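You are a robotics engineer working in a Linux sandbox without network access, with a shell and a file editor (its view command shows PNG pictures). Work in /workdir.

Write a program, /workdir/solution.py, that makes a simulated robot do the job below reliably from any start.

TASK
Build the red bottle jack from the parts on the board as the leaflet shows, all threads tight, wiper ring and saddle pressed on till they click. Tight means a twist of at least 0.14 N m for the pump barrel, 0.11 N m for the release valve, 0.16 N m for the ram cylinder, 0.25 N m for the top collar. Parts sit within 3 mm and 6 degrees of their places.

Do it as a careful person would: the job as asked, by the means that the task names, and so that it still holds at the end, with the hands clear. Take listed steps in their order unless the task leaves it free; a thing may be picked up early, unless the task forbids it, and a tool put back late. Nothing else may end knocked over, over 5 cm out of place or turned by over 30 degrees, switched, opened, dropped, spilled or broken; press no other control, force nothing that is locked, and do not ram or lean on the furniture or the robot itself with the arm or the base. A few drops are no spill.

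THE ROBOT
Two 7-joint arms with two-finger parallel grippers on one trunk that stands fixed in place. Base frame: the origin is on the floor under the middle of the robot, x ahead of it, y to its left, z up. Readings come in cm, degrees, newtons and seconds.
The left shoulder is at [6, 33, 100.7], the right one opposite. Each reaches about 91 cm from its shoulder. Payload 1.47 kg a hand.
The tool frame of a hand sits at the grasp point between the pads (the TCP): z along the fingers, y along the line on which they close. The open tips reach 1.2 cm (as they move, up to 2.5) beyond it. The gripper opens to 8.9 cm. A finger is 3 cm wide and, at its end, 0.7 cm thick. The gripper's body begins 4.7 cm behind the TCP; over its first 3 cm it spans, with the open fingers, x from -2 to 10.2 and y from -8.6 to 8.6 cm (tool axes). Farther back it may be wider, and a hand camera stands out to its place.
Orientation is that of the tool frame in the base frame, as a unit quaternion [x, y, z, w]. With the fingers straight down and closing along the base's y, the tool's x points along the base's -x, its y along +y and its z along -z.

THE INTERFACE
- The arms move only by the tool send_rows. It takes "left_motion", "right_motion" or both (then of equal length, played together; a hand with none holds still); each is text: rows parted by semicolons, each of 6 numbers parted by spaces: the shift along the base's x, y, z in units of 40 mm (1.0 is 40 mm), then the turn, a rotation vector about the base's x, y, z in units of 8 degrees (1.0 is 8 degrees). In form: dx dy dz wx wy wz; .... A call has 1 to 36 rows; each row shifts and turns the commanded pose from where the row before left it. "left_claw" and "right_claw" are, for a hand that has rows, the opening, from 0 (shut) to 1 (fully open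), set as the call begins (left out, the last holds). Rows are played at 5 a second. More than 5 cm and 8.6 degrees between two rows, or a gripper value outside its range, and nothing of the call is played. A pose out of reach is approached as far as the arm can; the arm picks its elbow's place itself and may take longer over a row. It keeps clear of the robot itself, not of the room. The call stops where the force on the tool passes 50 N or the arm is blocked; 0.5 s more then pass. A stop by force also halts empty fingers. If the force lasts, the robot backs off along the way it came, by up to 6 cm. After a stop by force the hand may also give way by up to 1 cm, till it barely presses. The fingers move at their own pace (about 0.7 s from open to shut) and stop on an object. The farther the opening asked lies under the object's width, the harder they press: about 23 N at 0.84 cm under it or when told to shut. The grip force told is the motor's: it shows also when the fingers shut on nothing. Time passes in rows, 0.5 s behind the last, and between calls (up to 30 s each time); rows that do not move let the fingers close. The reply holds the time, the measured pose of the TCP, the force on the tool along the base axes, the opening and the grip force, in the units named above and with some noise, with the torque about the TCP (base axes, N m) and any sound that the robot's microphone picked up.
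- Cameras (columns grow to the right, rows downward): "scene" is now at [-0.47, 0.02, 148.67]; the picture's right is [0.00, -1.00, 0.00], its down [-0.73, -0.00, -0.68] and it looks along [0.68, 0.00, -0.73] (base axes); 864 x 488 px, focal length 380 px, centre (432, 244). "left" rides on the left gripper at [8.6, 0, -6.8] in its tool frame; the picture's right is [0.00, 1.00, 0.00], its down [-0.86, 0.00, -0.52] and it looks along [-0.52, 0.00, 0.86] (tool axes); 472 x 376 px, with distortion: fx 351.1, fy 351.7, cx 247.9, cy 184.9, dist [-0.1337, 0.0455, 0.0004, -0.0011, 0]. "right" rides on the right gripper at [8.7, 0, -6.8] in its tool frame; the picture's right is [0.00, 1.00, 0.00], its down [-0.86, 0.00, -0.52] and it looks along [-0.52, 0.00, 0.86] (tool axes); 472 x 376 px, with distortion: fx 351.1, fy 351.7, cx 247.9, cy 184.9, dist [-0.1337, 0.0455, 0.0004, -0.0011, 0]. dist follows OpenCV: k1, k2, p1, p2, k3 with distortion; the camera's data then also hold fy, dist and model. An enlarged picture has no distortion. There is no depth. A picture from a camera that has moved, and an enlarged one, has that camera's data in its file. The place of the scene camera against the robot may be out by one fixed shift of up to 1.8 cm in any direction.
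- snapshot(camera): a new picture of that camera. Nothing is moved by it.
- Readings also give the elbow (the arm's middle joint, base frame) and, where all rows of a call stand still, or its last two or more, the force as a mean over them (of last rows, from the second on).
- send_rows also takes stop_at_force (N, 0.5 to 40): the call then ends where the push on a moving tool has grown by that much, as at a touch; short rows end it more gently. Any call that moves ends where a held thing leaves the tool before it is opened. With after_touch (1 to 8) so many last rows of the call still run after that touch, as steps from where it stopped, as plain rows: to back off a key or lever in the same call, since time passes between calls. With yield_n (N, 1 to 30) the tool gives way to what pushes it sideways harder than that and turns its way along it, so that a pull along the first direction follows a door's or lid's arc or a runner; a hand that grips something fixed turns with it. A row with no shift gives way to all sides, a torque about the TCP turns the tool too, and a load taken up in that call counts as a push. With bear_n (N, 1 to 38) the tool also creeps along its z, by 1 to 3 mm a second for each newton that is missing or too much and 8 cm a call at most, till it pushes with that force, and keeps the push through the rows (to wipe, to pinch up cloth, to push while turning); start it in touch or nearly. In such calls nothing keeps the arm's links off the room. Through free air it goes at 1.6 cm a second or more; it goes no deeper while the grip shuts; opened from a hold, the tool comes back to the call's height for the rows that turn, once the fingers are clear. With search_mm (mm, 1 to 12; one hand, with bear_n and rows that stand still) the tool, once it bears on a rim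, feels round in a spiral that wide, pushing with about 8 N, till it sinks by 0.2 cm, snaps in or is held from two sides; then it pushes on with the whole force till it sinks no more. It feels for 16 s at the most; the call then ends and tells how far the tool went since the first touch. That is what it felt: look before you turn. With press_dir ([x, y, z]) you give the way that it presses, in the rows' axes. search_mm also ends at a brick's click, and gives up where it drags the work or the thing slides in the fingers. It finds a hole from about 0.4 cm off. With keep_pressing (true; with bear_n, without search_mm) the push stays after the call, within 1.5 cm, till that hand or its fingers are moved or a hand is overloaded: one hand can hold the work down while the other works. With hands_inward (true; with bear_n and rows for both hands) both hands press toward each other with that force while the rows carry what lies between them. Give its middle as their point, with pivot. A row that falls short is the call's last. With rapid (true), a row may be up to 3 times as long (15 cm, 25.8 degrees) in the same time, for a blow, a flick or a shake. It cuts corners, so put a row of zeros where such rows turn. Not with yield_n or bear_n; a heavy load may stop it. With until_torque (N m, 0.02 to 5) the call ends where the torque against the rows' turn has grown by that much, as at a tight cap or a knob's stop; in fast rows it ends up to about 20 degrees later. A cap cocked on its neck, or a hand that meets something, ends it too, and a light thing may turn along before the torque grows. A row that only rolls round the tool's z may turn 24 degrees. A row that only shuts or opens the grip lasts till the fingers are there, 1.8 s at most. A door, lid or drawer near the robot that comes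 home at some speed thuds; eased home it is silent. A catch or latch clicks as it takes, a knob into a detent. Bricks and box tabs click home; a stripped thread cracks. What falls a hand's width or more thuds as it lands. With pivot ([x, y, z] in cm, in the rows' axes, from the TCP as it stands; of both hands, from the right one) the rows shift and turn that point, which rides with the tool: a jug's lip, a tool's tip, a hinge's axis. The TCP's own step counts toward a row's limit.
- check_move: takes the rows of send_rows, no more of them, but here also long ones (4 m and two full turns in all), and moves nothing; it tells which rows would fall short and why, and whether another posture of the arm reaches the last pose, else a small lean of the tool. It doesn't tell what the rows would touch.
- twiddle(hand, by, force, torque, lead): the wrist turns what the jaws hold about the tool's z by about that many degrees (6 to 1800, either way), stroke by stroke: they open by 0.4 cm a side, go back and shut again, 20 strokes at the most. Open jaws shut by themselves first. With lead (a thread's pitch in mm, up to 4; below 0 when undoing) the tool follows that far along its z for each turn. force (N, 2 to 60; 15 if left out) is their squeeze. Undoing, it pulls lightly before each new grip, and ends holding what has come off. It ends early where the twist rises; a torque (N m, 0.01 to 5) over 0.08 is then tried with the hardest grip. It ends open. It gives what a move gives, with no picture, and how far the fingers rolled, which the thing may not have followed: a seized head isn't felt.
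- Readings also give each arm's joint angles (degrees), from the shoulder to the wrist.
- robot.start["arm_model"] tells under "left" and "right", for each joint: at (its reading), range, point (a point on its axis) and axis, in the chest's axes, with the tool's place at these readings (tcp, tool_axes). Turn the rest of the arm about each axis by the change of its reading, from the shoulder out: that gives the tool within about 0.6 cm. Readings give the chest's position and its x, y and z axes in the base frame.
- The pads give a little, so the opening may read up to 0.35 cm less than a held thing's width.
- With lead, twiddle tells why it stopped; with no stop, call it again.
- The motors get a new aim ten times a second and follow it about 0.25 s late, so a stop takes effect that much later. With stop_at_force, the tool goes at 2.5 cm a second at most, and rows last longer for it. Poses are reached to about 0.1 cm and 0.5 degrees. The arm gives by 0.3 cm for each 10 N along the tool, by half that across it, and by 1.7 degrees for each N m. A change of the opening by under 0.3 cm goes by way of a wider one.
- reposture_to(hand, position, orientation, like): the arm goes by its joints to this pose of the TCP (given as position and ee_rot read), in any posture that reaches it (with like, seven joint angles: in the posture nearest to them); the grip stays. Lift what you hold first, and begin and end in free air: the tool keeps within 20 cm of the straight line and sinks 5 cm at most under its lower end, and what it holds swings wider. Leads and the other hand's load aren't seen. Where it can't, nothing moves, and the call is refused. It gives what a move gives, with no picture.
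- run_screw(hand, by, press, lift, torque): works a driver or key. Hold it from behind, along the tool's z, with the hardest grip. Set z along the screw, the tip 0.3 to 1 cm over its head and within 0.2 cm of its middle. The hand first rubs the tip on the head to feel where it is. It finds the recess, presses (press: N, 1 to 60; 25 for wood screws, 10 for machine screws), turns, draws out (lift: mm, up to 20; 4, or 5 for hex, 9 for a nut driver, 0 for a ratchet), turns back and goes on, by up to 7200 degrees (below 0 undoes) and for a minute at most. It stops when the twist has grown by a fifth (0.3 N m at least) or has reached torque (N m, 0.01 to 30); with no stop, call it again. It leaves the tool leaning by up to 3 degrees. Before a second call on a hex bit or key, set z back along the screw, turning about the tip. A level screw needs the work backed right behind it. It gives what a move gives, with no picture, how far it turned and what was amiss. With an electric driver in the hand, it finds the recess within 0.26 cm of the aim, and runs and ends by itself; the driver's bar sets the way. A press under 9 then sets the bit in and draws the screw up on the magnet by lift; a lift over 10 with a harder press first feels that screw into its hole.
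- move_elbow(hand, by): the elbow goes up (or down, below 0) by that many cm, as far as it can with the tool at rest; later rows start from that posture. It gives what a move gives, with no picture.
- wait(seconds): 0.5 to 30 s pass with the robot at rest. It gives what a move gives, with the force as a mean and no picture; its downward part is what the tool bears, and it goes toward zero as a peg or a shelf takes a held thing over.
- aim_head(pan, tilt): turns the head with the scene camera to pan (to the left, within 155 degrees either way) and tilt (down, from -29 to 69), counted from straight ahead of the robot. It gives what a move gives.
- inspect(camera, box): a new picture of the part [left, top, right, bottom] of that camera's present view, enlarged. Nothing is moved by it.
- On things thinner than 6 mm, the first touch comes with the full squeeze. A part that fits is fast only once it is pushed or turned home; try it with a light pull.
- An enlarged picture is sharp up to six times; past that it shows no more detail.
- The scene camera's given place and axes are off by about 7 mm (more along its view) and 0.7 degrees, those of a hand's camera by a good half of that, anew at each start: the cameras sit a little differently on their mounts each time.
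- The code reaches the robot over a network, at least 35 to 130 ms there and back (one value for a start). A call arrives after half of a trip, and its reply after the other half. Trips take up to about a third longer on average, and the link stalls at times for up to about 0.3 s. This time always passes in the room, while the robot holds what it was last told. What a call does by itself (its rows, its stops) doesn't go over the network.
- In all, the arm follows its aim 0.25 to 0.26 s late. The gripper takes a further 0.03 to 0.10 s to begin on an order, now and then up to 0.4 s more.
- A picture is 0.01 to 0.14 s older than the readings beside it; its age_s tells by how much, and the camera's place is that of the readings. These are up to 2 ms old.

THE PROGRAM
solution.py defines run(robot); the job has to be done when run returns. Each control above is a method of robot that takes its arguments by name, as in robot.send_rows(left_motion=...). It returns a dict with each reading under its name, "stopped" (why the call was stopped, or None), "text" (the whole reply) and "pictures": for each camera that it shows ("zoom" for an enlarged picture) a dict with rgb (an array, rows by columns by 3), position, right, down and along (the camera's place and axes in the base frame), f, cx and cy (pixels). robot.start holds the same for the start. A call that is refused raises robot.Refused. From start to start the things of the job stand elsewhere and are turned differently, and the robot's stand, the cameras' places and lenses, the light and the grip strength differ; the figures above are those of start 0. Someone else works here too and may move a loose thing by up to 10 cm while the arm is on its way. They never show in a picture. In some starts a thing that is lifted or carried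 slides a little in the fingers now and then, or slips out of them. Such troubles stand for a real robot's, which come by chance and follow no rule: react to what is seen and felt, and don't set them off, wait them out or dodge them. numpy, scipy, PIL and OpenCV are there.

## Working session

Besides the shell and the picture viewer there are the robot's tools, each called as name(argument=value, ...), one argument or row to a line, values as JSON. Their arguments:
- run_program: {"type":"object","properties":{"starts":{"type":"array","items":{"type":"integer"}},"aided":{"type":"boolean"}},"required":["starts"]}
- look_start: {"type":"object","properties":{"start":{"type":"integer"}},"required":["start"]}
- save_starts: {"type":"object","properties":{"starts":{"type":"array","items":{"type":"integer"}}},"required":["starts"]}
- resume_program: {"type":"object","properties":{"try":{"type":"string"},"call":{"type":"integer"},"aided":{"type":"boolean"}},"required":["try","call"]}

Start 0 reads:
time: 0.0
left_position: [36.17, 15.0, 116.09]
left_ee_rot: [0.0, 1.0, 0.0, 0.0]
left_wrist_force: [-0.6, 0.1, -0.1]
left_torque: [-0.03, -0.02, -0.01]
left_gripper_width: 8.89
left_finger_force: 0.1
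left_joint angles: [68.4, -25.1, -26.7, 105.9, -11.1, 96.7, -137.4]
left_elbow: [5.21, 41.62, 129.13]
right_position: [34.05, -19.28, 122.29]
right_ee_rot: [0.0, 1.0, 0.0, 0.0]
right_wrist_force: [-0.6, 0.7, -0.1]
right_torque: [0.0, 0.02, -0.01]
right_gripper_width: 8.88
right_finger_force: 0.1
right_joint angles: [70.3, -28.4, -26.9, 96.3, -13.1, 108.9, -138.1]
right_elbow: [4.84, -43.15, 128.68]
chest position: [-0.02, -0.01, 100.72]
chest axes: [[1.0, -0.0002, 0.0], [0.0002, 1.0, 0.0], [0.0, 0.0, 1.0]]
head pan, tilt: [0.1, 47.2]
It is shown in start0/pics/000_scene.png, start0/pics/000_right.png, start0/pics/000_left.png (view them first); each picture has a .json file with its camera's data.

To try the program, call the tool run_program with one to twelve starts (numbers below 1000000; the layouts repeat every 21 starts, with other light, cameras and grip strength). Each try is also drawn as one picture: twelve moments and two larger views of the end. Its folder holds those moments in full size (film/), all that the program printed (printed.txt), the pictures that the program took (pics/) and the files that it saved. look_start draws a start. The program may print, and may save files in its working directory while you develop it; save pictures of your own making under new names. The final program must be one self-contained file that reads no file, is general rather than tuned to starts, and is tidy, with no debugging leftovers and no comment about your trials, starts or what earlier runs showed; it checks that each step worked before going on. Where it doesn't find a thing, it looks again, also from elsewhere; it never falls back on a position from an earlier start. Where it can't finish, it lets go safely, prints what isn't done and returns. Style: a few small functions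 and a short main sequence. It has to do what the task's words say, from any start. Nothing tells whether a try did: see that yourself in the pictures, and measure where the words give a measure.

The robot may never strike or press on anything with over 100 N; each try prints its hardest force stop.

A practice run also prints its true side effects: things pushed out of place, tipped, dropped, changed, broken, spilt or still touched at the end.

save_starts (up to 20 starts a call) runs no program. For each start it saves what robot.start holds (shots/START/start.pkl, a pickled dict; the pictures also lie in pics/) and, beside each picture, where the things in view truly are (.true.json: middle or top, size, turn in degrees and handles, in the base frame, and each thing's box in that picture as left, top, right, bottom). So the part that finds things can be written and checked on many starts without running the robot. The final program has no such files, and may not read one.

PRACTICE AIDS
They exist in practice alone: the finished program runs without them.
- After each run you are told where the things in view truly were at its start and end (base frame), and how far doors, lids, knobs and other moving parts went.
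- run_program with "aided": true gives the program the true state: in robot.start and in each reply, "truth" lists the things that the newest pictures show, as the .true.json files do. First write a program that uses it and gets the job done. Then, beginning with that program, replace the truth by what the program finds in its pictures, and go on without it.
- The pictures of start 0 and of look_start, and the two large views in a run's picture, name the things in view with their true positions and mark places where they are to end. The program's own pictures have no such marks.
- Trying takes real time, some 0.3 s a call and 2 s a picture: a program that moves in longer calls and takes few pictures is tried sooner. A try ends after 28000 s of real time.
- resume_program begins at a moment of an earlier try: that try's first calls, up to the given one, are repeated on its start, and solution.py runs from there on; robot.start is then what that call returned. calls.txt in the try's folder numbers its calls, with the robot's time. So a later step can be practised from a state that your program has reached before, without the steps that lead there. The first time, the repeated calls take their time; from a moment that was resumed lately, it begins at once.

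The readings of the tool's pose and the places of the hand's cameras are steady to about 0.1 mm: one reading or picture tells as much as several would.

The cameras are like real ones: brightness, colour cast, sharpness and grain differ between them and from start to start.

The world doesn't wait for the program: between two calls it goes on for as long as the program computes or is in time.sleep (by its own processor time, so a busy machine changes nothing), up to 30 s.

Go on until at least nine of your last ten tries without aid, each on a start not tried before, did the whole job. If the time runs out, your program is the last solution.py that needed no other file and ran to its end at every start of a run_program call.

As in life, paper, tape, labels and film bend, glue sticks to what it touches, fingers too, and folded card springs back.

```bash
cd /workdir; ls -laR . | head -50; cat start0/pics/*.json; nproc; free -g; python3 -V
```

```text
.:
total 16
drwxr-xr-x  4 agent agent 4096 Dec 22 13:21 .
drwxr-xr-x 22 root  root  4096 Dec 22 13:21 ..
drwxr-xr-x  2 agent agent 4096 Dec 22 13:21 pics
drwxr-xr-x  3 agent agent 4096 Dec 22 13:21 start0

./pics:
total 8
drwxr-xr-x 2 agent agent 4096 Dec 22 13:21 .
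drwxr-xr-x 4 agent agent 4096 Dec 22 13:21 ..

./start0:
total 12
drwxr-xr-x 3 agent agent 4096 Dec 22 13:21 .
drwxr-xr-x 4 agent agent 4096 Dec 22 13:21 ..
drwxr-xr-x 2 agent agent 4096 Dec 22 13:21 pics

./start0/pics:
total 1096
drwxr-xr-x 2 agent agent   4096 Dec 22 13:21 .
drwxr-xr-x 3 agent agent   4096 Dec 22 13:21 ..
-rw-r--r-- 1 agent agent    271 Jan  1  1970 000_left.json
-rw-r--r-- 1 agent agent 250276 Jan  1  1970 000_left.png
-rw-r--r-- 1 agent agent    273 Jan  1  1970 000_right.json
-rw-r--r-- 1 agent agent 243023 Jan  1  1970 000_right.png
-rw-r--r-- 1 agent agent    192 Jan  1  1970 000_scene.json
-rw-r--r-- 1 agent agent 601800 Jan  1  1970 000_scene.png
{"position": [27.5, 15.0, 122.92], "right": [0.0005, 1.0, -0.0004], "down": [0.8564, -0.0003, 0.5163], "along": [0.5163, -0.0006, -0.8564], "f": 351.1, "cx": 247.9, "cy": 184.9, "fy": 351.7, "dist": [-0.1337, 0.0455, 0.0004, -0.0011, 0], "model": "radial", "age_s": 0.05}{"position": [25.44, -19.33, 129.06], "right": [0.0006, 1.0, 0.0001], "down": [0.8563, -0.0006, 0.5165], "along": [0.5165, -0.0001, -0.8563], "f": 351.1, "cx": 247.9, "cy": 184.9, "fy": 351.7, "dist": [-0.1337, 0.0455, 0.0004, -0.0011, 0], "model": "radial", "age_s": 0.03}{"position": [-0.47, 0.02, 148.67], "right": [0.0017, -1.0, 0.0], "down": [-0.7339, -0.0013, -0.6793], "along": [0.6793, 0.0012, -0.7339], "f": 380.0, "cx": 432.0, "cy": 244.0, "age_s": 0.021}2
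               total        used        free      shared  buff/cache   available
Mem:               3           0           3           0           0           3
Swap:              0           0           0
Python 3.13.15
```

View /workdir/start0/pics/000_scene.png

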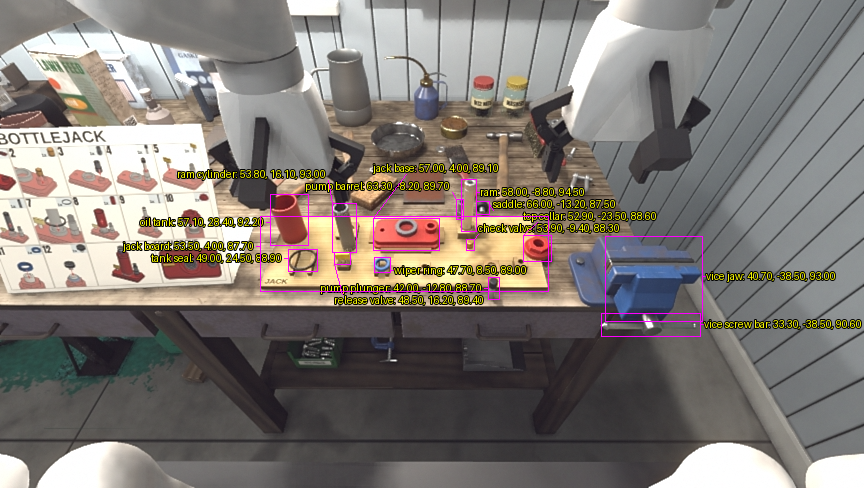

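View /workdir/start0/pics/000_right.png

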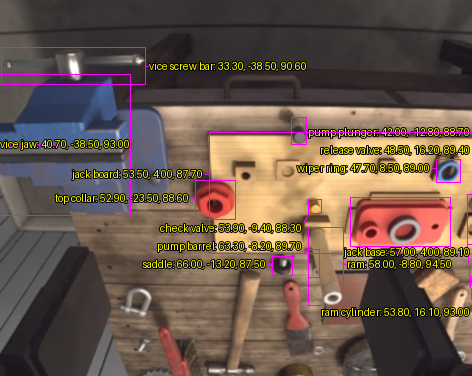

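View /workdir/start0/pics/000_left.png

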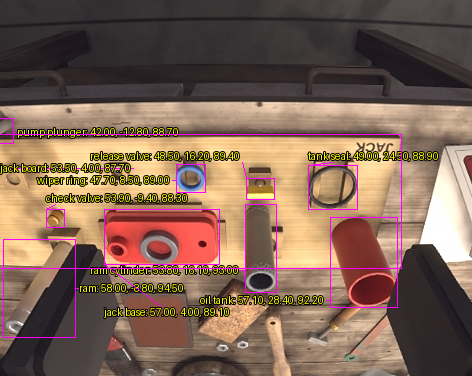

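save_starts(
  starts=[0,1,2,3,4,5,6,7,8,9],
)

```text
shots/0: start.pkl, pics/000_scene.true.json, pics/000_right.true.json, pics/000_left.true.json
shots/1: start.pkl, pics/000_scene.true.json, pics/000_right.true.json, pics/000_left.true.json
shots/2: start.pkl, pics/000_scene.true.json, pics/000_right.true.json, pics/000_left.true.json
shots/3: start.pkl, pics/000_scene.true.json, pics/000_right.true.json, pics/000_left.true.json
shots/4: start.pkl, pics/000_scene.true.json, pics/000_right.true.json, pics/000_left.true.json
shots/5: start.pkl, pics/000_scene.true.json, pics/000_right.true.json, pics/000_left.true.json
shots/6: start.pkl, pics/000_scene.true.json, pics/000_right.true.json, pics/000_left.true.json
shots/7: start.pkl, pics/000_scene.true.json, pics/000_right.true.json, pics/000_left.true.json
shots/8: start.pkl, pics/000_scene.true.json, pics/000_right.true.json, pics/000_left.true.json
shots/9: start.pkl, pics/000_scene.true.json, pics/000_right.true.json, pics/000_left.true.json
```

```bash
cd /workdir; ls -R shots/0; cat shots/0/pics/000_scene.true.json; echo; python3 -c "
import pickle
d=pickle.load(open('shots/0/start.pkl','rb'))
for k,v in d.items():
    if k=='pictures':
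        for c,p in v.items(): print(c,{a:(b if a!='rgb' else b.shape) for a,b in p.items()})
    else: print(k,repr(v))
"; pip list 2>/dev/null
```

```text
shots/0:
pics
start.pkl

shots/0/pics:
000_left.json
000_left.png
000_left.true.json
000_right.json
000_right.png
000_right.true.json
000_scene.json
000_scene.png
000_scene.true.json
{"time_s": 0.0, "things": [{"name": "check valve", "centre": [53.9, -9.4, 88.3], "size": [1.5, 1.5, 1.8], "yaw": -122.0, "tilt": 0, "foot_top_z": [87.4, 89.2], "box": [466, 239, 474, 250]}, {"name": "pump plunger", "centre": [42.0, -12.8, 88.7], "size": [1.7, 1.7, 5.4], "yaw": -52.0, "tilt": 0, "foot_top_z": [86.0, 91.4], "box": [488, 277, 499, 299]}, {"name": "tank seal", "centre": [49.0, 24.5, 88.9], "size": [5.6, 5.5, 0.6], "yaw": -90.0, "tilt": 0, "foot_top_z": [88.6, 89.2], "box": [288, 249, 317, 271]}, {"name": "oil tank", "centre": [57.1, 28.4, 92.2], "size": [5.4, 5.3, 9.6], "yaw": 32.0, "tilt": 0, "foot_top_z": [87.4, 97.0], "box": [270, 194, 308, 245]}, {"name": "ram", "centre": [58.0, -8.8, 94.5], "size": [2.2, 2.2, 14.2], "yaw": -90.0, "tilt": 0, "foot_top_z": [87.4, 101.6], "box": [461, 179, 476, 231]}, {"name": "pump barrel", "centre": [63.3, -8.2, 89.7], "size": [2.6, 2.3, 4.6], "yaw": 168.0, "tilt": 0, "foot_top_z": [87.4, 92.0], "box": [456, 199, 463, 219]}, {"name": "release valve", "centre": [48.5, 16.2, 89.4], "size": [3.0, 1.0, 4.1], "yaw": -90.0, "tilt": 0, "foot_top_z": [87.4, 91.5], "box": [334, 252, 350, 264]}, {"name": "ram cylinder", "centre": [53.8, 16.1, 93.0], "size": [3.0, 3.0, 11.2], "yaw": -105.0, "tilt": 0, "foot_top_z": [87.4, 98.6], "box": [332, 203, 356, 252]}, {"name": "top collar", "centre": [52.9, -23.5, 88.6], "size": [5.6, 5.5, 2.5], "yaw": -178.0, "tilt": 0, "foot_top_z": [87.4, 89.9], "box": [523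, 235, 551, 261]}, {"name": "wiper ring", "centre": [47.7, 8.5, 89.0], "size": [3.2, 3.2, 0.9], "yaw": -90.0, "tilt": 0, "foot_top_z": [88.6, 89.5], "box": [374, 257, 390, 272]}, {"name": "saddle", "centre": [66.0, -13.2, 87.5], "size": [3.0, 3.0, 2.3], "yaw": -94.0, "tilt": 90, "foot_top_z": [85.4, 89.6], "box": [476, 201, 489, 214]}, {"name": "vice jaw", "centre": [40.7, -38.5, 93.0], "moves": "slides", "axis": [-1.0, 0.0, 0.0], "now": 0.0, "shut_open": [0.0, 8.0], "box": [605, 236, 702, 321]}, {"name": "jack board", "centre": [53.5, 4.0, 87.7], "size": [56.0, 20.0, 3.4], "yaw": -90.0, "tilt": 0, "foot_top_z": [86.0, 89.4], "box": [260, 216, 548, 291]}, {"name": "jack base", "centre": [57.0, 4.0, 89.1], "size": [14.0, 7.8, 3.4], "yaw": -90.0, "tilt": 0, "foot_top_z": [87.4, 90.8], "box": [373, 218, 439, 250]}, {"name": "vice screw bar", "centre": [33.3, -38.5, 90.6], "handles": [[33.1, -38.5, 90.6]], "moves": "turns", "axis": [-1.0, 0.0, 0.0], "pivot": [34.9, -38.5, 90.6], "now": 0.0, "shut_open": [0.0, 200.0], "box": [601, 313, 700, 336]}]}
stopped None
text 'time: 0.0\nleft_position: [36.17, 15.0, 116.09]\nleft_ee_rot: [0.0, 1.0, 0.0, 0.0]\nleft_wrist_force: [-0.6, 0.1, -0.1]\nleft_torque: [-0.03, -0.02, -0.01]\nleft_gripper_width: 8.89\nleft_finger_force: 0.1\nleft_joint angles: [68.4, -25.1, -26.7, 105.9, -11.1, 96.7, -137.4]\nleft_elbow: [5.21, 41.62, 129.13]\nright_position: [34.05, -19.28, 122.29]\nright_ee_rot: [0.0, 1.0, 0.0, 0.0]\nright_wrist_force: [-0.6, 0.7, -0.1]\nright_torque: [0.0, 0.02, -0.01]\nright_gripper_width: 8.88\nright_finger_force: 0.1\nright_joint angles: [70.3, -28.4, -26.9, 96.3, -13.1, 108.9, -138.1]\nright_elbow: [4.84, -43.15, 128.68]\nchest position: [-0.02, -0.01, 100.72]\nchest axes: [[1.0, -0.0002, 0.0], [0.0002, 1.0, 0.0], [0.0, 0.0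, 1.0]]\nhead pan, tilt: [0.1, 47.2]'
time 0.0
left_position [36.17, 15.0, 116.09]
left_ee_rot [0.0, 1.0, 0.0, 0.0]
left_wrist_force [-0.6, 0.1, -0.1]
left_torque [-0.03, -0.02, -0.01]
left_gripper_width 8.89
left_finger_force 0.1
left_joint angles [68.4, -25.1, -26.7, 105.9, -11.1, 96.7, -137.4]
left_elbow [5.21, 41.62, 129.13]
right_position [34.05, -19.28, 122.29]
right_ee_rot [0.0, 1.0, 0.0, 0.0]
right_wrist_force [-0.6, 0.7, -0.1]
right_torque [0.0, 0.02, -0.01]
right_gripper_width 8.88
right_finger_force 0.1
right_joint angles [70.3, -28.4, -26.9, 96.3, -13.1, 108.9, -138.1]
right_elbow [4.84, -43.15, 128.68]
chest position [-0.02, -0.01, 100.72]
chest axes [[1.0, -0.0002, 0.0], [0.0002, 1.0, 0.0], [0.0, 0.0, 1.0]]
head pan, tilt [0.1, 47.2]
scene {'position': array([-4.7000e-01,  2.0000e-02,  1.4867e+02]), 'right': array([ 0.0017, -1.    ,  0.    ]), 'down': array([-0.7339, -0.0013, -0.6793]), 'along': array([ 0.6793,  0.0012, -0.7339]), 'f': 380.0, 'cx': 432.0, 'cy': 244.0, 'age_s': 0.021, 'rgb': (488, 864, 3)}
right {'position': array([ 25.44, -19.33, 129.06]), 'right': array([6.e-04, 1.e+00, 1.e-04]), 'down': array([ 8.563e-01, -6.000e-04,  5.165e-01]), 'along': array([ 5.165e-01, -1.000e-04, -8.563e-01]), 'f': 351.1, 'cx': 247.9, 'cy': 184.9, 'fy': 351.7, 'dist': array([-0.1337,  0.0455,  0.0004, -0.0011,  0.    ]), 'model': 'radial', 'age_s': 0.03, 'rgb': (376, 472, 3)}
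left {'position': array([ 27.5 ,  15.  , 122.92]), 'right': array([ 5.e-04,  1.e+00, -4.e-04]), 'down': array([ 8.564e-01, -3.000e-04,  5.163e-01]), 'along': array([ 5.163e-01, -6.000e-04, -8.564e-01]), 'f': 351.1, 'cx': 247.9, 'cy': 184.9, 'fy': 351.7, 'dist': array([-0.1337,  0.0455,  0.0004, -0.0011,  0.    ]), 'model': 'radial', 'age_s': 0.05, 'rgb': (376, 472, 3)}
arm_model {'left': {'at': [68.39, -25.07, -26.7, 105.89, -11.05, 96.67, -137.42], 'range': [[-175.0, 175.0], [-116.0, 118.0], [-175.0, 175.0], [-3.0, 181.0], [-175.0, 175.0], [-95.0, 178.0], [-175.0, 175.0]], 'point': [[6.0, 33.0, 0.0], [6.0, 33.0, 0.0], [1.43, 44.54, 26.54], [5.19, 41.46, 28.53], [30.58, 20.13, 40.06], [30.58, 20.13, 40.06], [36.18, 14.98, 30.36]], 'axis': [[0.0, 0.0, -1.0], [0.9297, 0.3683, 0.0], [0.1561, -0.3939, -0.9058], [0.6806, 0.7075, -0.1904], [-0.7312, 0.6722, -0.1161], [0.6768, 0.7362, 0.0], [0.0, 0.0, 1.0]], 'slides': [False, False, False, False, False, False, False], 'tcp': [36.18, 14.99, 15.38], 'tool_axes': [[-1.0, 0.0002, 0.0], [0.0002, 1.0, 0.0], [0.0, 0.0, -1.0]]}, 'right': {'at': [70.29, -28.36, -26.93, 96.28, -13.14, 108.93, -138.12], 'range': [[-175.0, 175.0], [-116.0, 118.0], [-175.0, 175.0], [-3.0, 181.0], [-175.0, 175.0], [-95.0, 178.0], [-175.0, 175.0]], 'point': [[6.0, -33.0, 0.0], [6.0, -33.0, 0.0], [1.31, -46.1, 25.78], [4.93, -43.03, 28.01], [28.41, -24.36, 46.27], [28.41, -24.36, 46.27], [34.07, -19.28, 36.57]], 'axis': [[0.0, 0.0, 1.0], [-0.9414, 0.3372, 0.0], [-0.1602, -0.4472, 0.88], [-0.7049, 0.6759, 0.2152], [0.7043, 0.6312, 0.3247], [-0.6674, 0.7447, 0.0001], [0.0002, 0.0003, -1.0]], 'slides': [False, False, False, False, False, False, False], 'tcp': [34.07, -19.28, 21.59], 'tool_axes': [[-1.0, 0.0001, -0.0002], [0.0001, 1.0, 0.0003], [0.0002, 0.0003, -1.0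]]}}
```

save_starts(
  starts=[10,11,12,13,14,15,16,17,18,19,20],
)

```text
shots/10: start.pkl, pics/000_scene.true.json, pics/000_right.true.json, pics/000_left.true.json
shots/11: start.pkl, pics/000_scene.true.json, pics/000_right.true.json, pics/000_left.true.json
shots/12: start.pkl, pics/000_scene.true.json, pics/000_right.true.json, pics/000_left.true.json
shots/13: start.pkl, pics/000_scene.true.json, pics/000_right.true.json, pics/000_left.true.json
shots/14: start.pkl, pics/000_scene.true.json, pics/000_right.true.json, pics/000_left.true.json
shots/15: start.pkl, pics/000_scene.true.json, pics/000_right.true.json, pics/000_left.true.json
shots/16: start.pkl, pics/000_scene.true.json, pics/000_right.true.json, pics/000_left.true.json
shots/17: start.pkl, pics/000_scene.true.json, pics/000_right.true.json, pics/000_left.true.json
shots/18: start.pkl, pics/000_scene.true.json, pics/000_right.true.json, pics/000_left.true.json
shots/19: start.pkl, pics/000_scene.true.json, pics/000_right.true.json, pics/000_left.true.json
shots/20: start.pkl, pics/000_scene.true.json, pics/000_right.true.json, pics/000_left.true.json
```

```bash
cd /workdir; cat > /tmp/tab.py <<'E'
import json,pickle
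for s in range(21):
    T={}
    for c in ('scene','left','right'):
        for t in json.load(open(f'shots/{s}/pics/000_{c}.true.json'))['things']: T[t['name']]=t
    d=pickle.load(open(f'shots/{s}/start.pkl','rb'))
    print('start',s,d['left_position'],d['right_position'],d['chest position'],d['head pan, tilt'])
    for n in sorted(T):
        t=T[n]; print('   %-15s'%n,t['centre'],t.get('size'),t.get('yaw'),t.get('tilt'),t.get('foot_top_z'))
E
python3 /tmp/tab.py | head -130
python3 -c "
from PIL import Image
W=Image.new('RGB',(864*2,488*3))
for i in range(6): W.paste(Image.open(f'shots/{i}/pics/000_scene.png'),(864*(i%2),488*(i//2)))
W.save('/tmp/m.png')
import numpy, scipy, cv2; print(numpy.__version__, scipy.__version__, cv2.__version__)
"
```

```text
start 0 [36.17, 15.0, 116.09] [34.05, -19.28, 122.29] [-0.02, -0.01, 100.72] [0.1, 47.2]
   check valve     [53.9, -9.4, 88.3] [1.5, 1.5, 1.8] -122.0 0 [87.4, 89.2]
   jack base       [57.0, 4.0, 89.1] [14.0, 7.8, 3.4] -90.0 0 [87.4, 90.8]
   jack board      [53.5, 4.0, 87.7] [56.0, 20.0, 3.4] -90.0 0 [86.0, 89.4]
   oil tank        [57.1, 28.4, 92.2] [5.4, 5.3, 9.6] 32.0 0 [87.4, 97.0]
   pump barrel     [63.3, -8.2, 89.7] [2.6, 2.3, 4.6] 168.0 0 [87.4, 92.0]
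   pump plunger    [42.0, -12.8, 88.7] [1.7, 1.7, 5.4] -52.0 0 [86.0, 91.4]
   ram             [58.0, -8.8, 94.5] [2.2, 2.2, 14.2] -90.0 0 [87.4, 101.6]
   ram cylinder    [53.8, 16.1, 93.0] [3.0, 3.0, 11.2] -105.0 0 [87.4, 98.6]
   release valve   [48.5, 16.2, 89.4] [3.0, 1.0, 4.1] -90.0 0 [87.4, 91.5]
   saddle          [66.0, -13.2, 87.5] [3.0, 3.0, 2.3] -94.0 90 [85.4, 89.6]
   tank seal       [49.0, 24.5, 88.9] [5.6, 5.5, 0.6] -90.0 0 [88.6, 89.2]
   top collar      [52.9, -23.5, 88.6] [5.6, 5.5, 2.5] -178.0 0 [87.4, 89.9]
   vice jaw        [40.7, -38.5, 93.0] None None None None
   vice screw bar  [33.3, -38.5, 90.6] None None None None
   wiper ring      [47.7, 8.5, 89.0] [3.2, 3.2, 0.9] -90.0 0 [88.6, 89.5]
start 1 [36.33, 14.57, 112.3] [36.66, -13.8, 117.13] [0.01, 0.01, 100.68] [-1.7, 44.9]
   check valve     [47.2, 12.8, 86.9] [1.5, 1.5, 1.8] -2.0 0 [86.0, 87.8]
   jack base       [62.0, -1.0, 89.1] [14.0, 7.8, 3.4] -90.0 0 [87.4, 90.8]
   jack board      [58.5, -1.0, 87.7] [56.0, 20.0, 3.4] -90.0 0 [86.0, 89.4]
   oil tank        [61.6, 24.0, 92.2] [5.4, 5.3, 9.6] 165.0 0 [87.4, 97.0]
   pump barrel     [62.4, -31.6, 88.3] [2.6, 2.3, 4.6] 41.0 0 [86.0, 90.6]
   pump plunger    [63.0, -26.9, 90.1] [1.7, 1.7, 5.4] 7.0 0 [87.4, 92.8]
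   ram             [63.0, -13.8, 94.5] [2.2, 2.2, 14.2] -90.0 0 [87.4, 101.6]
   ram cylinder    [76.2, 26.0, 91.6] [3.0, 3.0, 11.2] 39.0 0 [86.0, 97.2]
   release valve   [53.5, 11.2, 89.4] [3.0, 1.0, 4.1] -90.0 0 [87.4, 91.5]
   saddle          [46.5, -9.4, 87.1] [3.0, 3.0, 2.3] -145.0 0 [86.0, 88.3]
   tank seal       [54.0, 19.5, 88.9] [5.6, 5.5, 0.6] -90.0 0 [88.6, 89.2]
   top collar      [71.5, -11.8, 87.2] [5.6, 5.5, 2.5] 5.0 0 [86.0, 88.5]
   vice jaw        [45.7, -43.5, 93.0] None None None None
   vice screw bar  [38.3, -43.5, 90.6] None None None None
   wiper ring      [52.7, 3.5, 89.0] [3.2, 3.2, 0.9] -90.0 0 [88.6, 89.5]
start 2 [36.33, 14.59, 121.42] [36.59, -13.9, 114.84] [0.01, 0.01, 100.69] [0.2, 45.0]
   check valve     [71.2, -5.7, 86.7] [1.5, 1.5, 1.8] 92.0 90 [85.9, 87.6]
   jack base       [62.0, 9.0, 89.1] [14.0, 7.8, 3.4] -90.0 0 [87.4, 90.8]
   jack board      [58.5, 9.0, 87.7] [56.0, 20.0, 3.4] -90.0 0 [86.0, 89.4]
   oil tank        [66.5, 31.4, 92.2] [5.4, 5.3, 9.6] 29.0 0 [87.4, 97.0]
   pump barrel     [50.1, -14.9, 89.7] [2.6, 2.3, 4.6] 33.0 0 [87.4, 92.0]
   pump plunger    [47.7, -2.1, 88.7] [1.7, 1.7, 5.4] -2.0 0 [86.0, 91.4]
   ram             [63.0, -3.8, 94.5] [2.2, 2.2, 14.2] -90.0 0 [87.4, 101.6]
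   ram cylinder    [48.9, 3.8, 93.0] [3.0, 3.0, 11.2] -79.0 0 [87.4, 98.6]
   release valve   [53.5, 21.2, 89.4] [3.0, 1.0, 4.1] -90.0 0 [87.4, 91.5]
   saddle          [72.8, 7.0, 87.1] [3.0, 3.0, 2.3] 167.0 0 [86.0, 88.3]
   tank seal       [54.0, 29.5, 88.9] [5.6, 5.5, 0.6] -90.0 0 [88.6, 89.2]
   top collar      [55.6, -22.7, 88.0] [5.6, 5.5, 2.5] -90.0 17 [86.0, 90.0]
   vice jaw        [45.8, -33.5, 93.0] None None None None
   vice screw bar  [38.3, -33.5, 90.6] None None None None
   wiper ring      [52.7, 13.5, 89.0] [3.2, 3.2, 0.9] -90.0 0 [88.6, 89.5]
start 3 [37.5, 11.21, 121.27] [36.0, -15.47, 119.82] [0.01, -0.01, 100.7] [-6.6, 41.9]
   check valve     [63.3, 3.0, 88.3] [1.5, 1.5, 1.8] -142.0 0 [87.4, 89.2]
   jack base       [67.0, -11.0, 89.1] [14.0, 7.8, 3.4] -90.0 0 [87.4, 90.8]
   jack board      [63.5, -11.0, 87.7] [56.0, 20.0, 3.4] -90.0 0 [86.0, 89.4]
   oil tank        [68.0, 10.5, 92.2] [5.4, 5.3, 9.6] -90.0 0 [87.4, 97.0]
   pump barrel     [60.2, -18.7, 89.7] [2.6, 2.3, 4.6] 122.0 0 [87.4, 92.0]
   pump plunger    [55.1, -42.4, 88.7] [1.7, 1.7, 5.4] 134.0 0 [86.0, 91.4]
   ram             [68.0, -23.8, 94.5] [2.2, 2.2, 14.2] -90.0 0 [87.4, 101.6]
   ram cylinder    [75.0, 23.2, 87.4] [3.0, 3.0, 11.2] -20.0 90 [85.6, 89.3]
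   release valve   [58.5, 1.2, 89.4] [3.0, 1.0, 4.1] -90.0 0 [87.4, 91.5]
   saddle          [62.9, 16.9, 88.5] [3.0, 3.0, 2.3] -26.0 0 [87.4, 89.7]
   tank seal       [59.0, 9.5, 88.9] [5.6, 5.5, 0.6] -90.0 0 [88.6, 89.2]
   top collar      [76.6, -22.6, 87.2] [5.6, 5.5, 2.5] -68.0 0 [86.0, 88.5]
   wiper ring      [57.7, -6.5, 89.0] [3.2, 3.2, 0.9] -90.0 0 [88.6, 89.5]
start 4 [39.91, 54.33, 116.3] [32.88, -21.28, 113.49] [-0.0, 0.0, 100.69] [-19.0, 44.9]
   check valve     [52.2, -23.9, 86.9] [1.5, 1.5, 1.8] 24.0 0 [86.0, 87.8]
   jack board      [63.5, -11.0, 87.7] [56.0, 20.0, 3.4] -90.0 0 [86.0, 89.4]
   jack leaflet    [64.7, 41.3, 99.3] [42.0, 19.3, 26.5] -89.0 0 [86.0, 112.5]
   oil tank        [70.4, 13.0, 92.2] [5.4, 5.3, 9.6] 159.0 0 [87.4, 97.0]
   pump barrel     [58.8, -18.3, 89.7] [2.6, 2.3, 4.6] 179.0 0 [87.4, 92.0]
   pump plunger    [77.2, -23.8, 88.7] [1.7, 1.7, 5.4] -107.0 0 [86.0, 91.4]
   ram             [68.0, -23.8, 94.5] [2.2, 2.2, 14.2] -90.0 0 [87.4, 101.6]
   ram cylinder    [52.0, 2.6, 91.6] [3.0, 3.0, 11.2] -106.0 0 [86.0, 97.2]
   release valve   [58.5, 1.2, 89.4] [3.0, 1.0, 4.1] -90.0 0 [87.4, 91.5]
   saddle          [72.8, 1.9, 88.5] [3.0, 3.0, 2.3] -48.0 0 [87.4, 89.7]
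   stone cover     [57.5, 81.7, 97.5] None None None None
   tank seal       [59.0, 9.5, 88.9] [5.6, 5.5, 0.6] -90.0 0 [88.6, 89.2]
   top collar      [63.9, -38.2, 88.6] [5.6, 5.5, 2.5] -47.0 0 [87.4, 89.9]
   vice jaw        [50.7, -53.5, 93.0] None None None None
   vice screw bar  [43.3, -53.5, 90.6] None None None None
   wiper ring      [57.7, -6.5, 89.0] [3.2, 3.2, 0.9] -90.0 0 [88.6, 89.5]
start 5 [35.25, 17.07, 121.37] [37.81, -10.11, 121.03] [0.01, -0.02, 100.7] [-0.6, 47.2]
   check valve     [41.8, 15.8, 86.7] [1.5, 1.5, 1.8] -90.0 90 [85.7, 87.8]
   jack base       [57.0, 4.0, 89.1] [14.0, 7.8, 3.4] -90.0 0 [87.4, 90.8]
   jack board      [53.5, 4.0, 87.7] [56.0, 20.0, 3.4] -90.0 0 [86.0, 89.4]
   oil tank        [60.5, 27.3, 92.2] [5.4, 5.3, 9.6] 27.0 0 [87.4, 97.0]
   pump barrel     [62.1, -10.4, 89.7] [2.6, 2.3, 4.6] -27.0 0 [87.4, 92.0]
   pump plunger    [66.2, -8.4, 88.7] [1.7, 1.7, 5.4] -174.0 0 [86.0, 91.4]
   ram             [58.0, -8.8, 94.5] [2.2, 2.2, 14.2] -90.0 0 [87.4, 101.6]
   ram cylinder    [54.2, 15.0, 93.0] [3.0, 3.0, 11.2] -108.0 0 [87.4, 98.6]
   release valve   [48.5, 16.2, 89.4] [3.0, 1.0, 4.1] -90.0 0 [87.4, 91.5]
   saddle          [67.5, 1.3, 87.1] [3.0, 3.0, 2.3] -40.0 0 [86.0, 88.3]
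   tank seal       [49.0, 24.5, 88.9] [5.6, 5.5, 0.6] -90.0 0 [88.6, 89.2]
   top collar      [58.3, -26.9, 87.2] [5.6, 5.5, 2.5] 162.0 0 [86.0, 88.5]
   vice jaw        [40.7, -38.5, 93.0] None None None None
   vice screw bar  [33.3, -38.5, 90.6] None None None None
   wiper ring      [47.7, 8.5, 89.0] [3.2, 3.2, 0.9] -90.0 0 [88.6, 89.5]
start 6 [37.07, 12.56, 121.74] [35.05, -17.39, 113.87] [0.01, -0.0, 100.7] [-5.3, 42.6]
   check valve     [58.3, -1.2, 88.3] [1.5, 1.5, 1.8] 93.0 0 [87.4, 89.2]
   jack base       [67.0, -1.0, 89.1] [14.0, 7.8, 3.4] -90.0 0 [87.4, 90.8]
   jack board      [63.5, -1.0, 87.7] [56.0, 20.0, 3.4] -90.0 0 [86.0, 89.4]
   oil tank        [69.5, 21.8, 92.2] [5.4, 5.3, 9.6] -166.0 0 [87.4, 97.0]
   pump barrel     [51.9, -31.6, 88.3] [2.6, 2.3, 4.6] -167.0 0 [86.0, 90.6]
   pump plunger    [51.3, -14.9, 88.7] [1.7, 1.7, 5.4] 5.0 0 [86.0, 91.4]
   ram             [68.0, -13.8, 94.5] [2.2, 2.2, 14.2] -90.0 0 [87.4, 101.6]
   ram cylinder    [63.0, 26.4, 93.0] [3.0, 3.0, 11.2] -10.0 0 [87.4, 98.6]
   release valve   [58.5, 11.2, 89.4] [3.0, 1.0, 4.1] -90.0 0 [87.4, 91.5]
   saddle          [54.6, 10.7, 88.5] [3.0, 3.0, 2.3] -40.0 0 [87.4, 89.7]
   tank seal       [59.0, 19.5, 88.9] [5.6, 5.5, 0.6] -90.0 0 [88.6, 89.2]
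   top collar      [70.7, -29.8, 88.4] [5.6, 5.5, 2.5] 52.0 29 [85.4, 91.4]
   vice jaw        [50.7, -43.5, 93.0] None None None None
   vice screw bar  [43.3, -43.5, 90.6] None None None None
   wiper ring      [57.7, 3.5, 89.0] [3.2, 3.2, 0.9] -90.0 0 [88.6, 89.5]
start 7 [36.78, 13.41, 122.31] [35.75, -15.93, 117.07] [0.01, 0.01, 100.69] [6.4, 45.0]
   check valve     [69.8, -16.8, 86.9] [1.5, 1.5, 1.8] -143.0 0 [86.0, 87.8]
   jack base       [62.0, 9.0, 89.1] [14.0, 7.8, 3.4] -90.0 0 [87.4, 90.8]
   jack board      [58.5, 9.0, 87.7] [56.0, 20.0, 3.4] -90.0 0 [86.0, 89.4]
   oil tank        [62.4, 35.5, 92.2] [5.4, 5.3, 9.6] -178.0 0 [87.4, 97.0]
   pump barrel     [47.1, -11.5, 88.3] [2.6, 2.3, 4.6] -171.0 0 [86.0, 90.6]
   pump plunger    [71.2, -10.3, 86.7] [1.7, 1.7, 5.4] 109.0 85 [85.4, 88.1]
   ram             [63.0, -3.8, 94.5] [2.2, 2.2, 14.2] -90.0 0 [87.4, 101.6]
   ram cylinder    [72.5, 27.9, 91.6] [3.0, 3.0, 11.2] 38.0 0 [86.0, 97.2]
   release valve   [53.5, 21.2, 89.4] [3.0, 1.0, 4.1] -90.0 0 [87.4, 91.5]
   saddle          [64.9, -21.2, 87.1] [3.0, 3.0, 2.3] 165.0 0 [86.0, 88.3]
   tank seal       [54.0, 29.5, 88.9] [5.6, 5.5, 0.6] -90.0 0 [88.6, 89.2]
   top collar      [57.3, -21.9, 87.2] [5.6, 5.5, 2.5] -69.0 0 [86.0, 88.5]
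   vice jaw        [45.8, -33.5, 93.0] None None None None
   vice screw bar  [38.3, -33.5, 90.6] None None None None
   wiper ring      [52.7, 13.5, 89.0] [3.2, 3.2, 0.9] -90.0 0 [88.6, 89.5]
start 8 [37.11, 12.44, 114.86] [31.91, -22.67, 121.68] [-0.01, 0.01, 100.7] [-10.6, 45.1]
   check valve     [56.9, -25.7, 88.3] [1.5, 1.5, 1.8] 26.0 0 [87.4, 89.2]
   jack base       [62.0, -6.0, 89.1] [14.0, 7.8, 3.4] -90.0 0 [87.4, 90.8]
2.3.5 1.16.1 4.12.0Traceback (most recent call last):
  File "/tmp/tab.py", line 9, in <module>
    t=T[n]; print('   %-15s'%n,t['centre'],t.get('size'),t.get('yaw'),t.get('tilt'),t.get('foot_top_z'))
            ~~~~~^^^^^^^^^^^^^^^^^^^^^^^^^^^^^^^^^^^^^^^^^^^^^^^^^^^^^^^^^^^^^^^^^^^^^^^^^^^^^^^^^^^^^^^
BrokenPipeError: [Errno 32] Broken pipe
```

View /tmp/m.png

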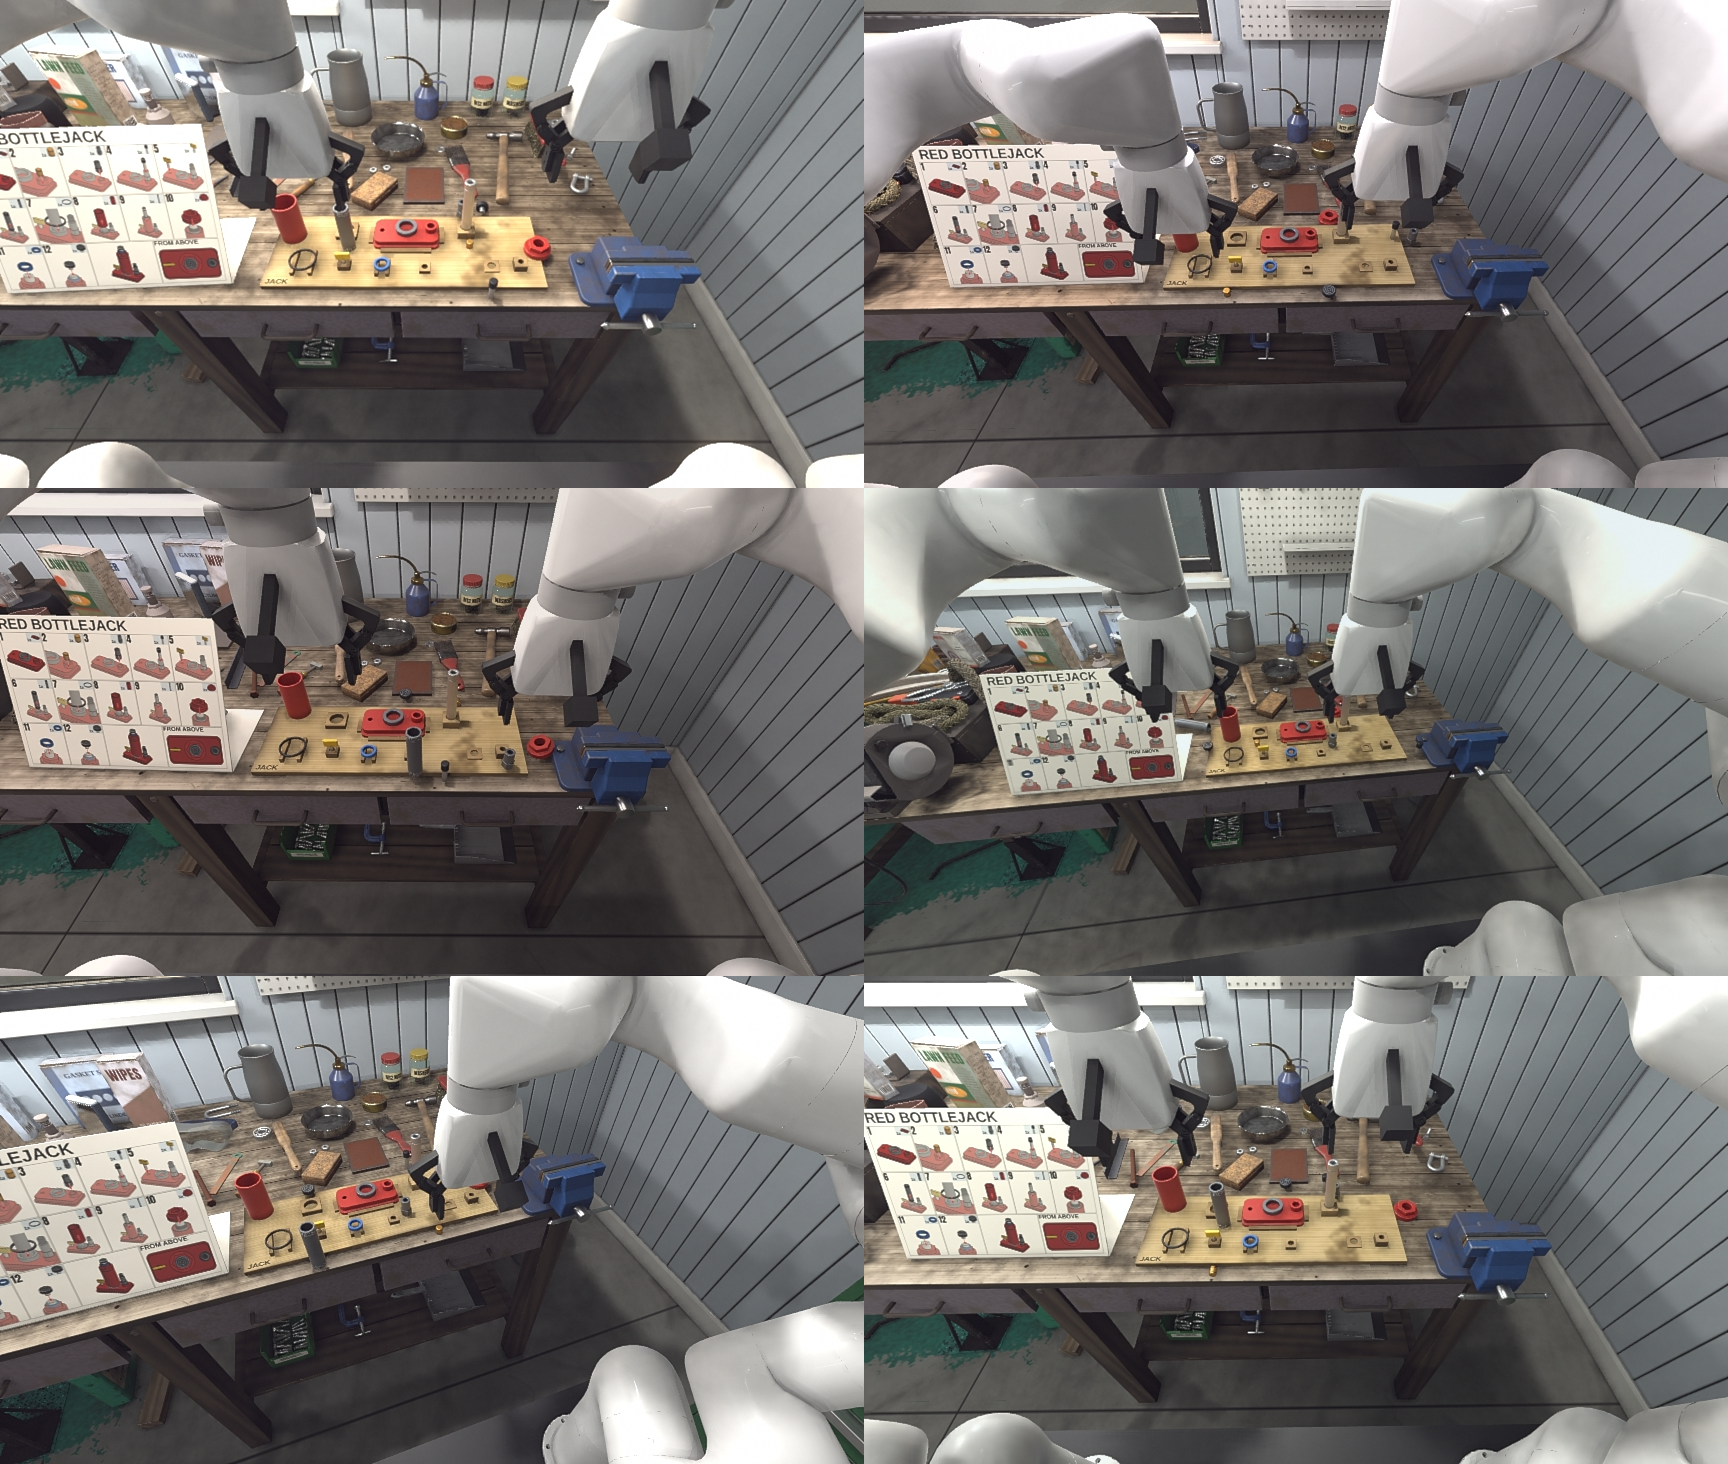

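```bash
cd /workdir; mkdir -p dev; cat > dev/tab.py <<'E'
import json,pickle,numpy as np
R={}
for s in range(21):
    T={}
    for c in ('scene','left','right'):
        for t in json.load(open(f'shots/{s}/pics/000_{c}.true.json'))['things']: T[t['name']]=t
    R[s]=T
print('board',[ (s,R[s]['jack board']['centre'][:2],R[s]['jack board']['yaw']) for s in R])
names=sorted(set(n for s in R for n in R[s]))
print(names)
for n in ['check valve','pump barrel','pump plunger','ram cylinder','oil tank','top collar','saddle']:
    print(n)
    o=[]
    for s in R:
        b=np.array(R[s]['jack board']['centre'])+[3.5,0,0]
        t=R[s].get(n)
        if t is None: o.append(f'{s}:?'); continue
        c=np.array(t['centre'])
        o.append('%d:(%.0f,%.0f,%.1f%s)'%(s,c[0]-b[0],c[1]-b[1],c[2],' T%d'%t['tilt'] if t['tilt'] else ''))
    print('  ',' '.join(o))
for n in ['ram','tank seal','wiper ring','release valve','jack base']:
    print(n,set((tuple(np.round(np.array(R[s][n]['centre'])-np.array(R[s]['jack board']['centre'])*[1,1,0]-[3.5,0,0],1).tolist()),R[s][n]['yaw'],R[s][n]['tilt']) for s in R if n in R[s]))
for s in R:
    d=pickle.load(open(f'shots/{s}/start.pkl','rb'))
    print(s,d['left_position'],d['right_position'],d['left_ee_rot'],d['right_ee_rot'],d['left_joint angles'][-1],d['right_joint angles'][-1])
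E
python3 dev/tab.py
cat > solution.py <<'E'
import numpy as np
def run(robot):
    r=robot.send_rows(left_motion=';'.join(['-0.3 1 0.3 0 0 0']*8),right_motion=';'.join(['-0.3 -1 0.2 0 0 0']*8))
    print(r['text'])
    r=robot.aim_head(pan=44,tilt=36)
    print(r['text'], r['pictures'].keys())
    r=robot.snapshot(camera='scene')
    for box in ([300,140,440,240],[400,140,540,240],[300,200,440,300],[400,200,540,300],[300,250,440,350],[400,250,540,350]):
        r=robot.inspect(camera='scene',box=box)
        print(r['text'], {k:(v if k!='rgb' else v.shape) for k,v in r['pictures']['zoom'].items()})
    print(r.get('truth'))
E
```

```text
Traceback (most recent call last):
  File "/workdir/dev/tab.py", line 8, in <module>
    print('board',[ (s,R[s]['jack board']['centre'][:2],R[s]['jack board']['yaw']) for s in R])
                       ~~~~^^^^^^^^^^^^^^
KeyError: 'jack board'
```

run_program(
  starts=[0],
  aided=true,
)

```text
start 0: the program ran to its end; ended at 5 s after 9 calls; force stops 0; side effects: none; picture: runs/003_start0/film.png
truly, at the start (base frame, cm): check valve middle [53.9, -9.4, 88.3], turned -122.0 degrees; pump plunger middle [42.0, -12.8, 88.7], turned -52.0 degrees; tank seal middle [49.0, 24.5, 88.9], turned -90.0 degrees; oil tank middle [57.1, 28.4, 92.2], turned 32.0 degrees; ram middle [58.0, -8.8, 94.5], turned -90.0 degrees; pump barrel middle [63.3, -8.2, 89.7], turned 168.0 degrees; release valve middle [48.5, 16.2, 89.4], turned -90.0 degrees; ram cylinder middle [53.8, 16.1, 93.0], turned -105.0 degrees; top collar middle [52.9, -23.5, 88.6], turned -178.0 degrees; wiper ring middle [47.7, 8.5, 89.0], turned -90.0 degrees; saddle middle [66.0, -13.2, 87.5], turned -94.0 degrees; vice jaw middle [40.7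, -38.5, 93.0], slid to 0.0 (shut 0.0, open 8.0); jack board middle [53.5, 4.0, 87.7], turned -90.0 degrees; jack base middle [57.0, 4.0, 89.1], turned -90.0 degrees; vice screw bar middle [33.3, -38.5, 90.6], turned to 0.0 degrees (shut 0.0, open 200.0)
truly, at the end (base frame, cm): check valve middle [53.9, -9.4, 88.3], turned -122.0 degrees; pump plunger middle [42.0, -12.8, 88.7], turned -52.0 degrees; tank seal middle [49.0, 24.5, 88.9], turned -90.0 degrees; oil tank middle [57.1, 28.4, 92.2], turned 32.0 degrees; ram middle [58.0, -8.8, 94.5], turned -90.0 degrees; pump barrel middle [63.3, -8.2, 89.7], turned 168.0 degrees; release valve middle [48.5, 16.2, 89.4], turned -90.0 degrees; ram cylinder middle [53.8, 16.1, 93.0], turned -105.0 degrees; top collar middle [52.9, -23.5, 88.6], turned -178.0 degrees; wiper ring middle [47.7, 8.5, 89.0], turned -90.0 degrees; saddle middle [66.0, -13.2, 87.5], turned -94.0 degrees; vice screw bar middle [33.3, -38.5, 90.6], turned to 0.0 degrees (shut 0.0, open 200.0); vice jaw middle [40.7, -38.5, 93.0], slid to 0.0 (shut 0.0, open 8.0); jack leaflet middle [53.0, 59.6, 99.3], turned -86.0 degrees
truly, parts that move: vice jaw slides from 0 (shut) to 80 (open) mm: 0 at the start, 0 to 0 on the way, 0 at the end; vice screw bar turns from 0 (shut) to 200 (open) degrees: 0 at the start, 0 to 0 on the way, 0 at the end
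s own {'position': array([ -2.36,   7.54, 150.71]), 'right': array([ 0.6934, -0.7206,  0.    ]), 'down': array([-0.4227, -0.4068, -0.8099]), 'along': array([ 0.5836,  0.5616, -0.5866]), 'f': 1854.5, 'cx': 734.6, 'cy': -29.3, 'age_s': 0.043, 'rgb': (488, 864, 3)}
4.88 times; it has an f, cx and cy of its own {'position': array([ -2.36,   7.54, 150.71]), 'right': array([ 0.6934, -0.7206,  0.    ]), 'down': array([-0.4227, -0.4068, -0.8099]), 'along': array([ 0.5836,  0.5616, -0.5866]), 'f': 1854.5, 'cx': 246.6, 'cy': -29.3, 'age_s': 0.03, 'rgb': (488, 864, 3)}
[{'name': 'check valve', 'centre': [53.9, -9.4, 88.3], 'size': [1.5, 1.5, 1.8], 'yaw': -122.0, 'tilt': 0, 'foot_top_z': [87.4, 89.2]}, {'name': 'pump plunger', 'centre': [42.0, -12.8, 88.7], 'size': [1.7, 1.7, 5.4], 'yaw': -52.0, 'tilt': 0, 'foot_top_z': [86.0, 91.4]}, {'name': 'tank seal', 'centre': [49.0, 24.5, 88.9], 'size': [5.6, 5.5, 0.6], 'yaw': -90.0, 'tilt': 0, 'foot_top_z': [88.6, 89.2]}, {'name': 'oil tank', 'centre': [57.1, 28.4, 92.2], 'size': [5.4, 5.3, 9.6], 'yaw': 32.0, 'tilt': 0, 'foot_top_z': [87.4, 97.0]}, {'name': 'ram', 'centre': [58.0, -8.8, 94.5], 'size': [2.2, 2.2, 14.2], 'yaw': -90.0, 'tilt': 0, 'foot_top_z': [87.4, 101.6]}, {'name': 'pump barrel', 'centre': [63.3, -8.2, 89.7], 'size': [2.6, 2.3, 4.6], 'yaw': 168.0, 'tilt': 0, 'foot_top_z': [87.4, 92.0]}, {'name': 'release valve', 'centre': [48.5, 16.2, 89.4], 'size': [3.0, 1.0, 4.1], 'yaw': -90.0, 'tilt': 0, 'foot_top_z': [87.4, 91.5]}, {'name': 'ram cylinder', 'centre': [53.8, 16.1, 93.0], 'size': [3.0, 3.0, 11.2], 'yaw': -105.0, 'tilt': 0, 'foot_top_z': [87.4, 98.6]}, {'name': 'top collar', 'centre': [52.9, -23.5, 88.6], 'size': [5.6, 5.5, 2.5], 'yaw': -178.0, 'tilt': 0, 'foot_top_z': [87.4, 89.9]}, {'name': 'wiper ring', 'centre': [47.7, 8.5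, 89.0], 'size': [3.2, 3.2, 0.9], 'yaw': -90.0, 'tilt': 0, 'foot_top_z': [88.6, 89.5]}, {'name': 'saddle', 'centre': [66.0, -13.2, 87.5], 'size': [3.0, 3.0, 2.3], 'yaw': -94.0, 'tilt': 90, 'foot_top_z': [85.4, 89.6]}, {'name': 'vice screw bar', 'centre': [33.3, -38.5, 90.6], 'handles': [[33.1, -38.5, 90.6]], 'moves': 'turns', 'axis': [-1.0, 0.0, 0.0], 'pivot': [34.9, -38.5, 90.6], 'now': 0.0, 'shut_open': [0.0, 200.0]}, {'name': 'vice jaw', 'centre': [40.7, -38.5, 93.0], 'moves': 'slides', 'axis': [-1.0, 0.0, 0.0], 'now': 0.0, 'shut_open': [0.0, 8.0]}, {'name': 'jack leaflet', 'centre': [53.0, 59.6, 99.3], 'size': [42.0, 19.3, 26.5], 'yaw': -86.0, 'tilt': 0, 'foot_top_z': [86.0, 112.5]}]
```

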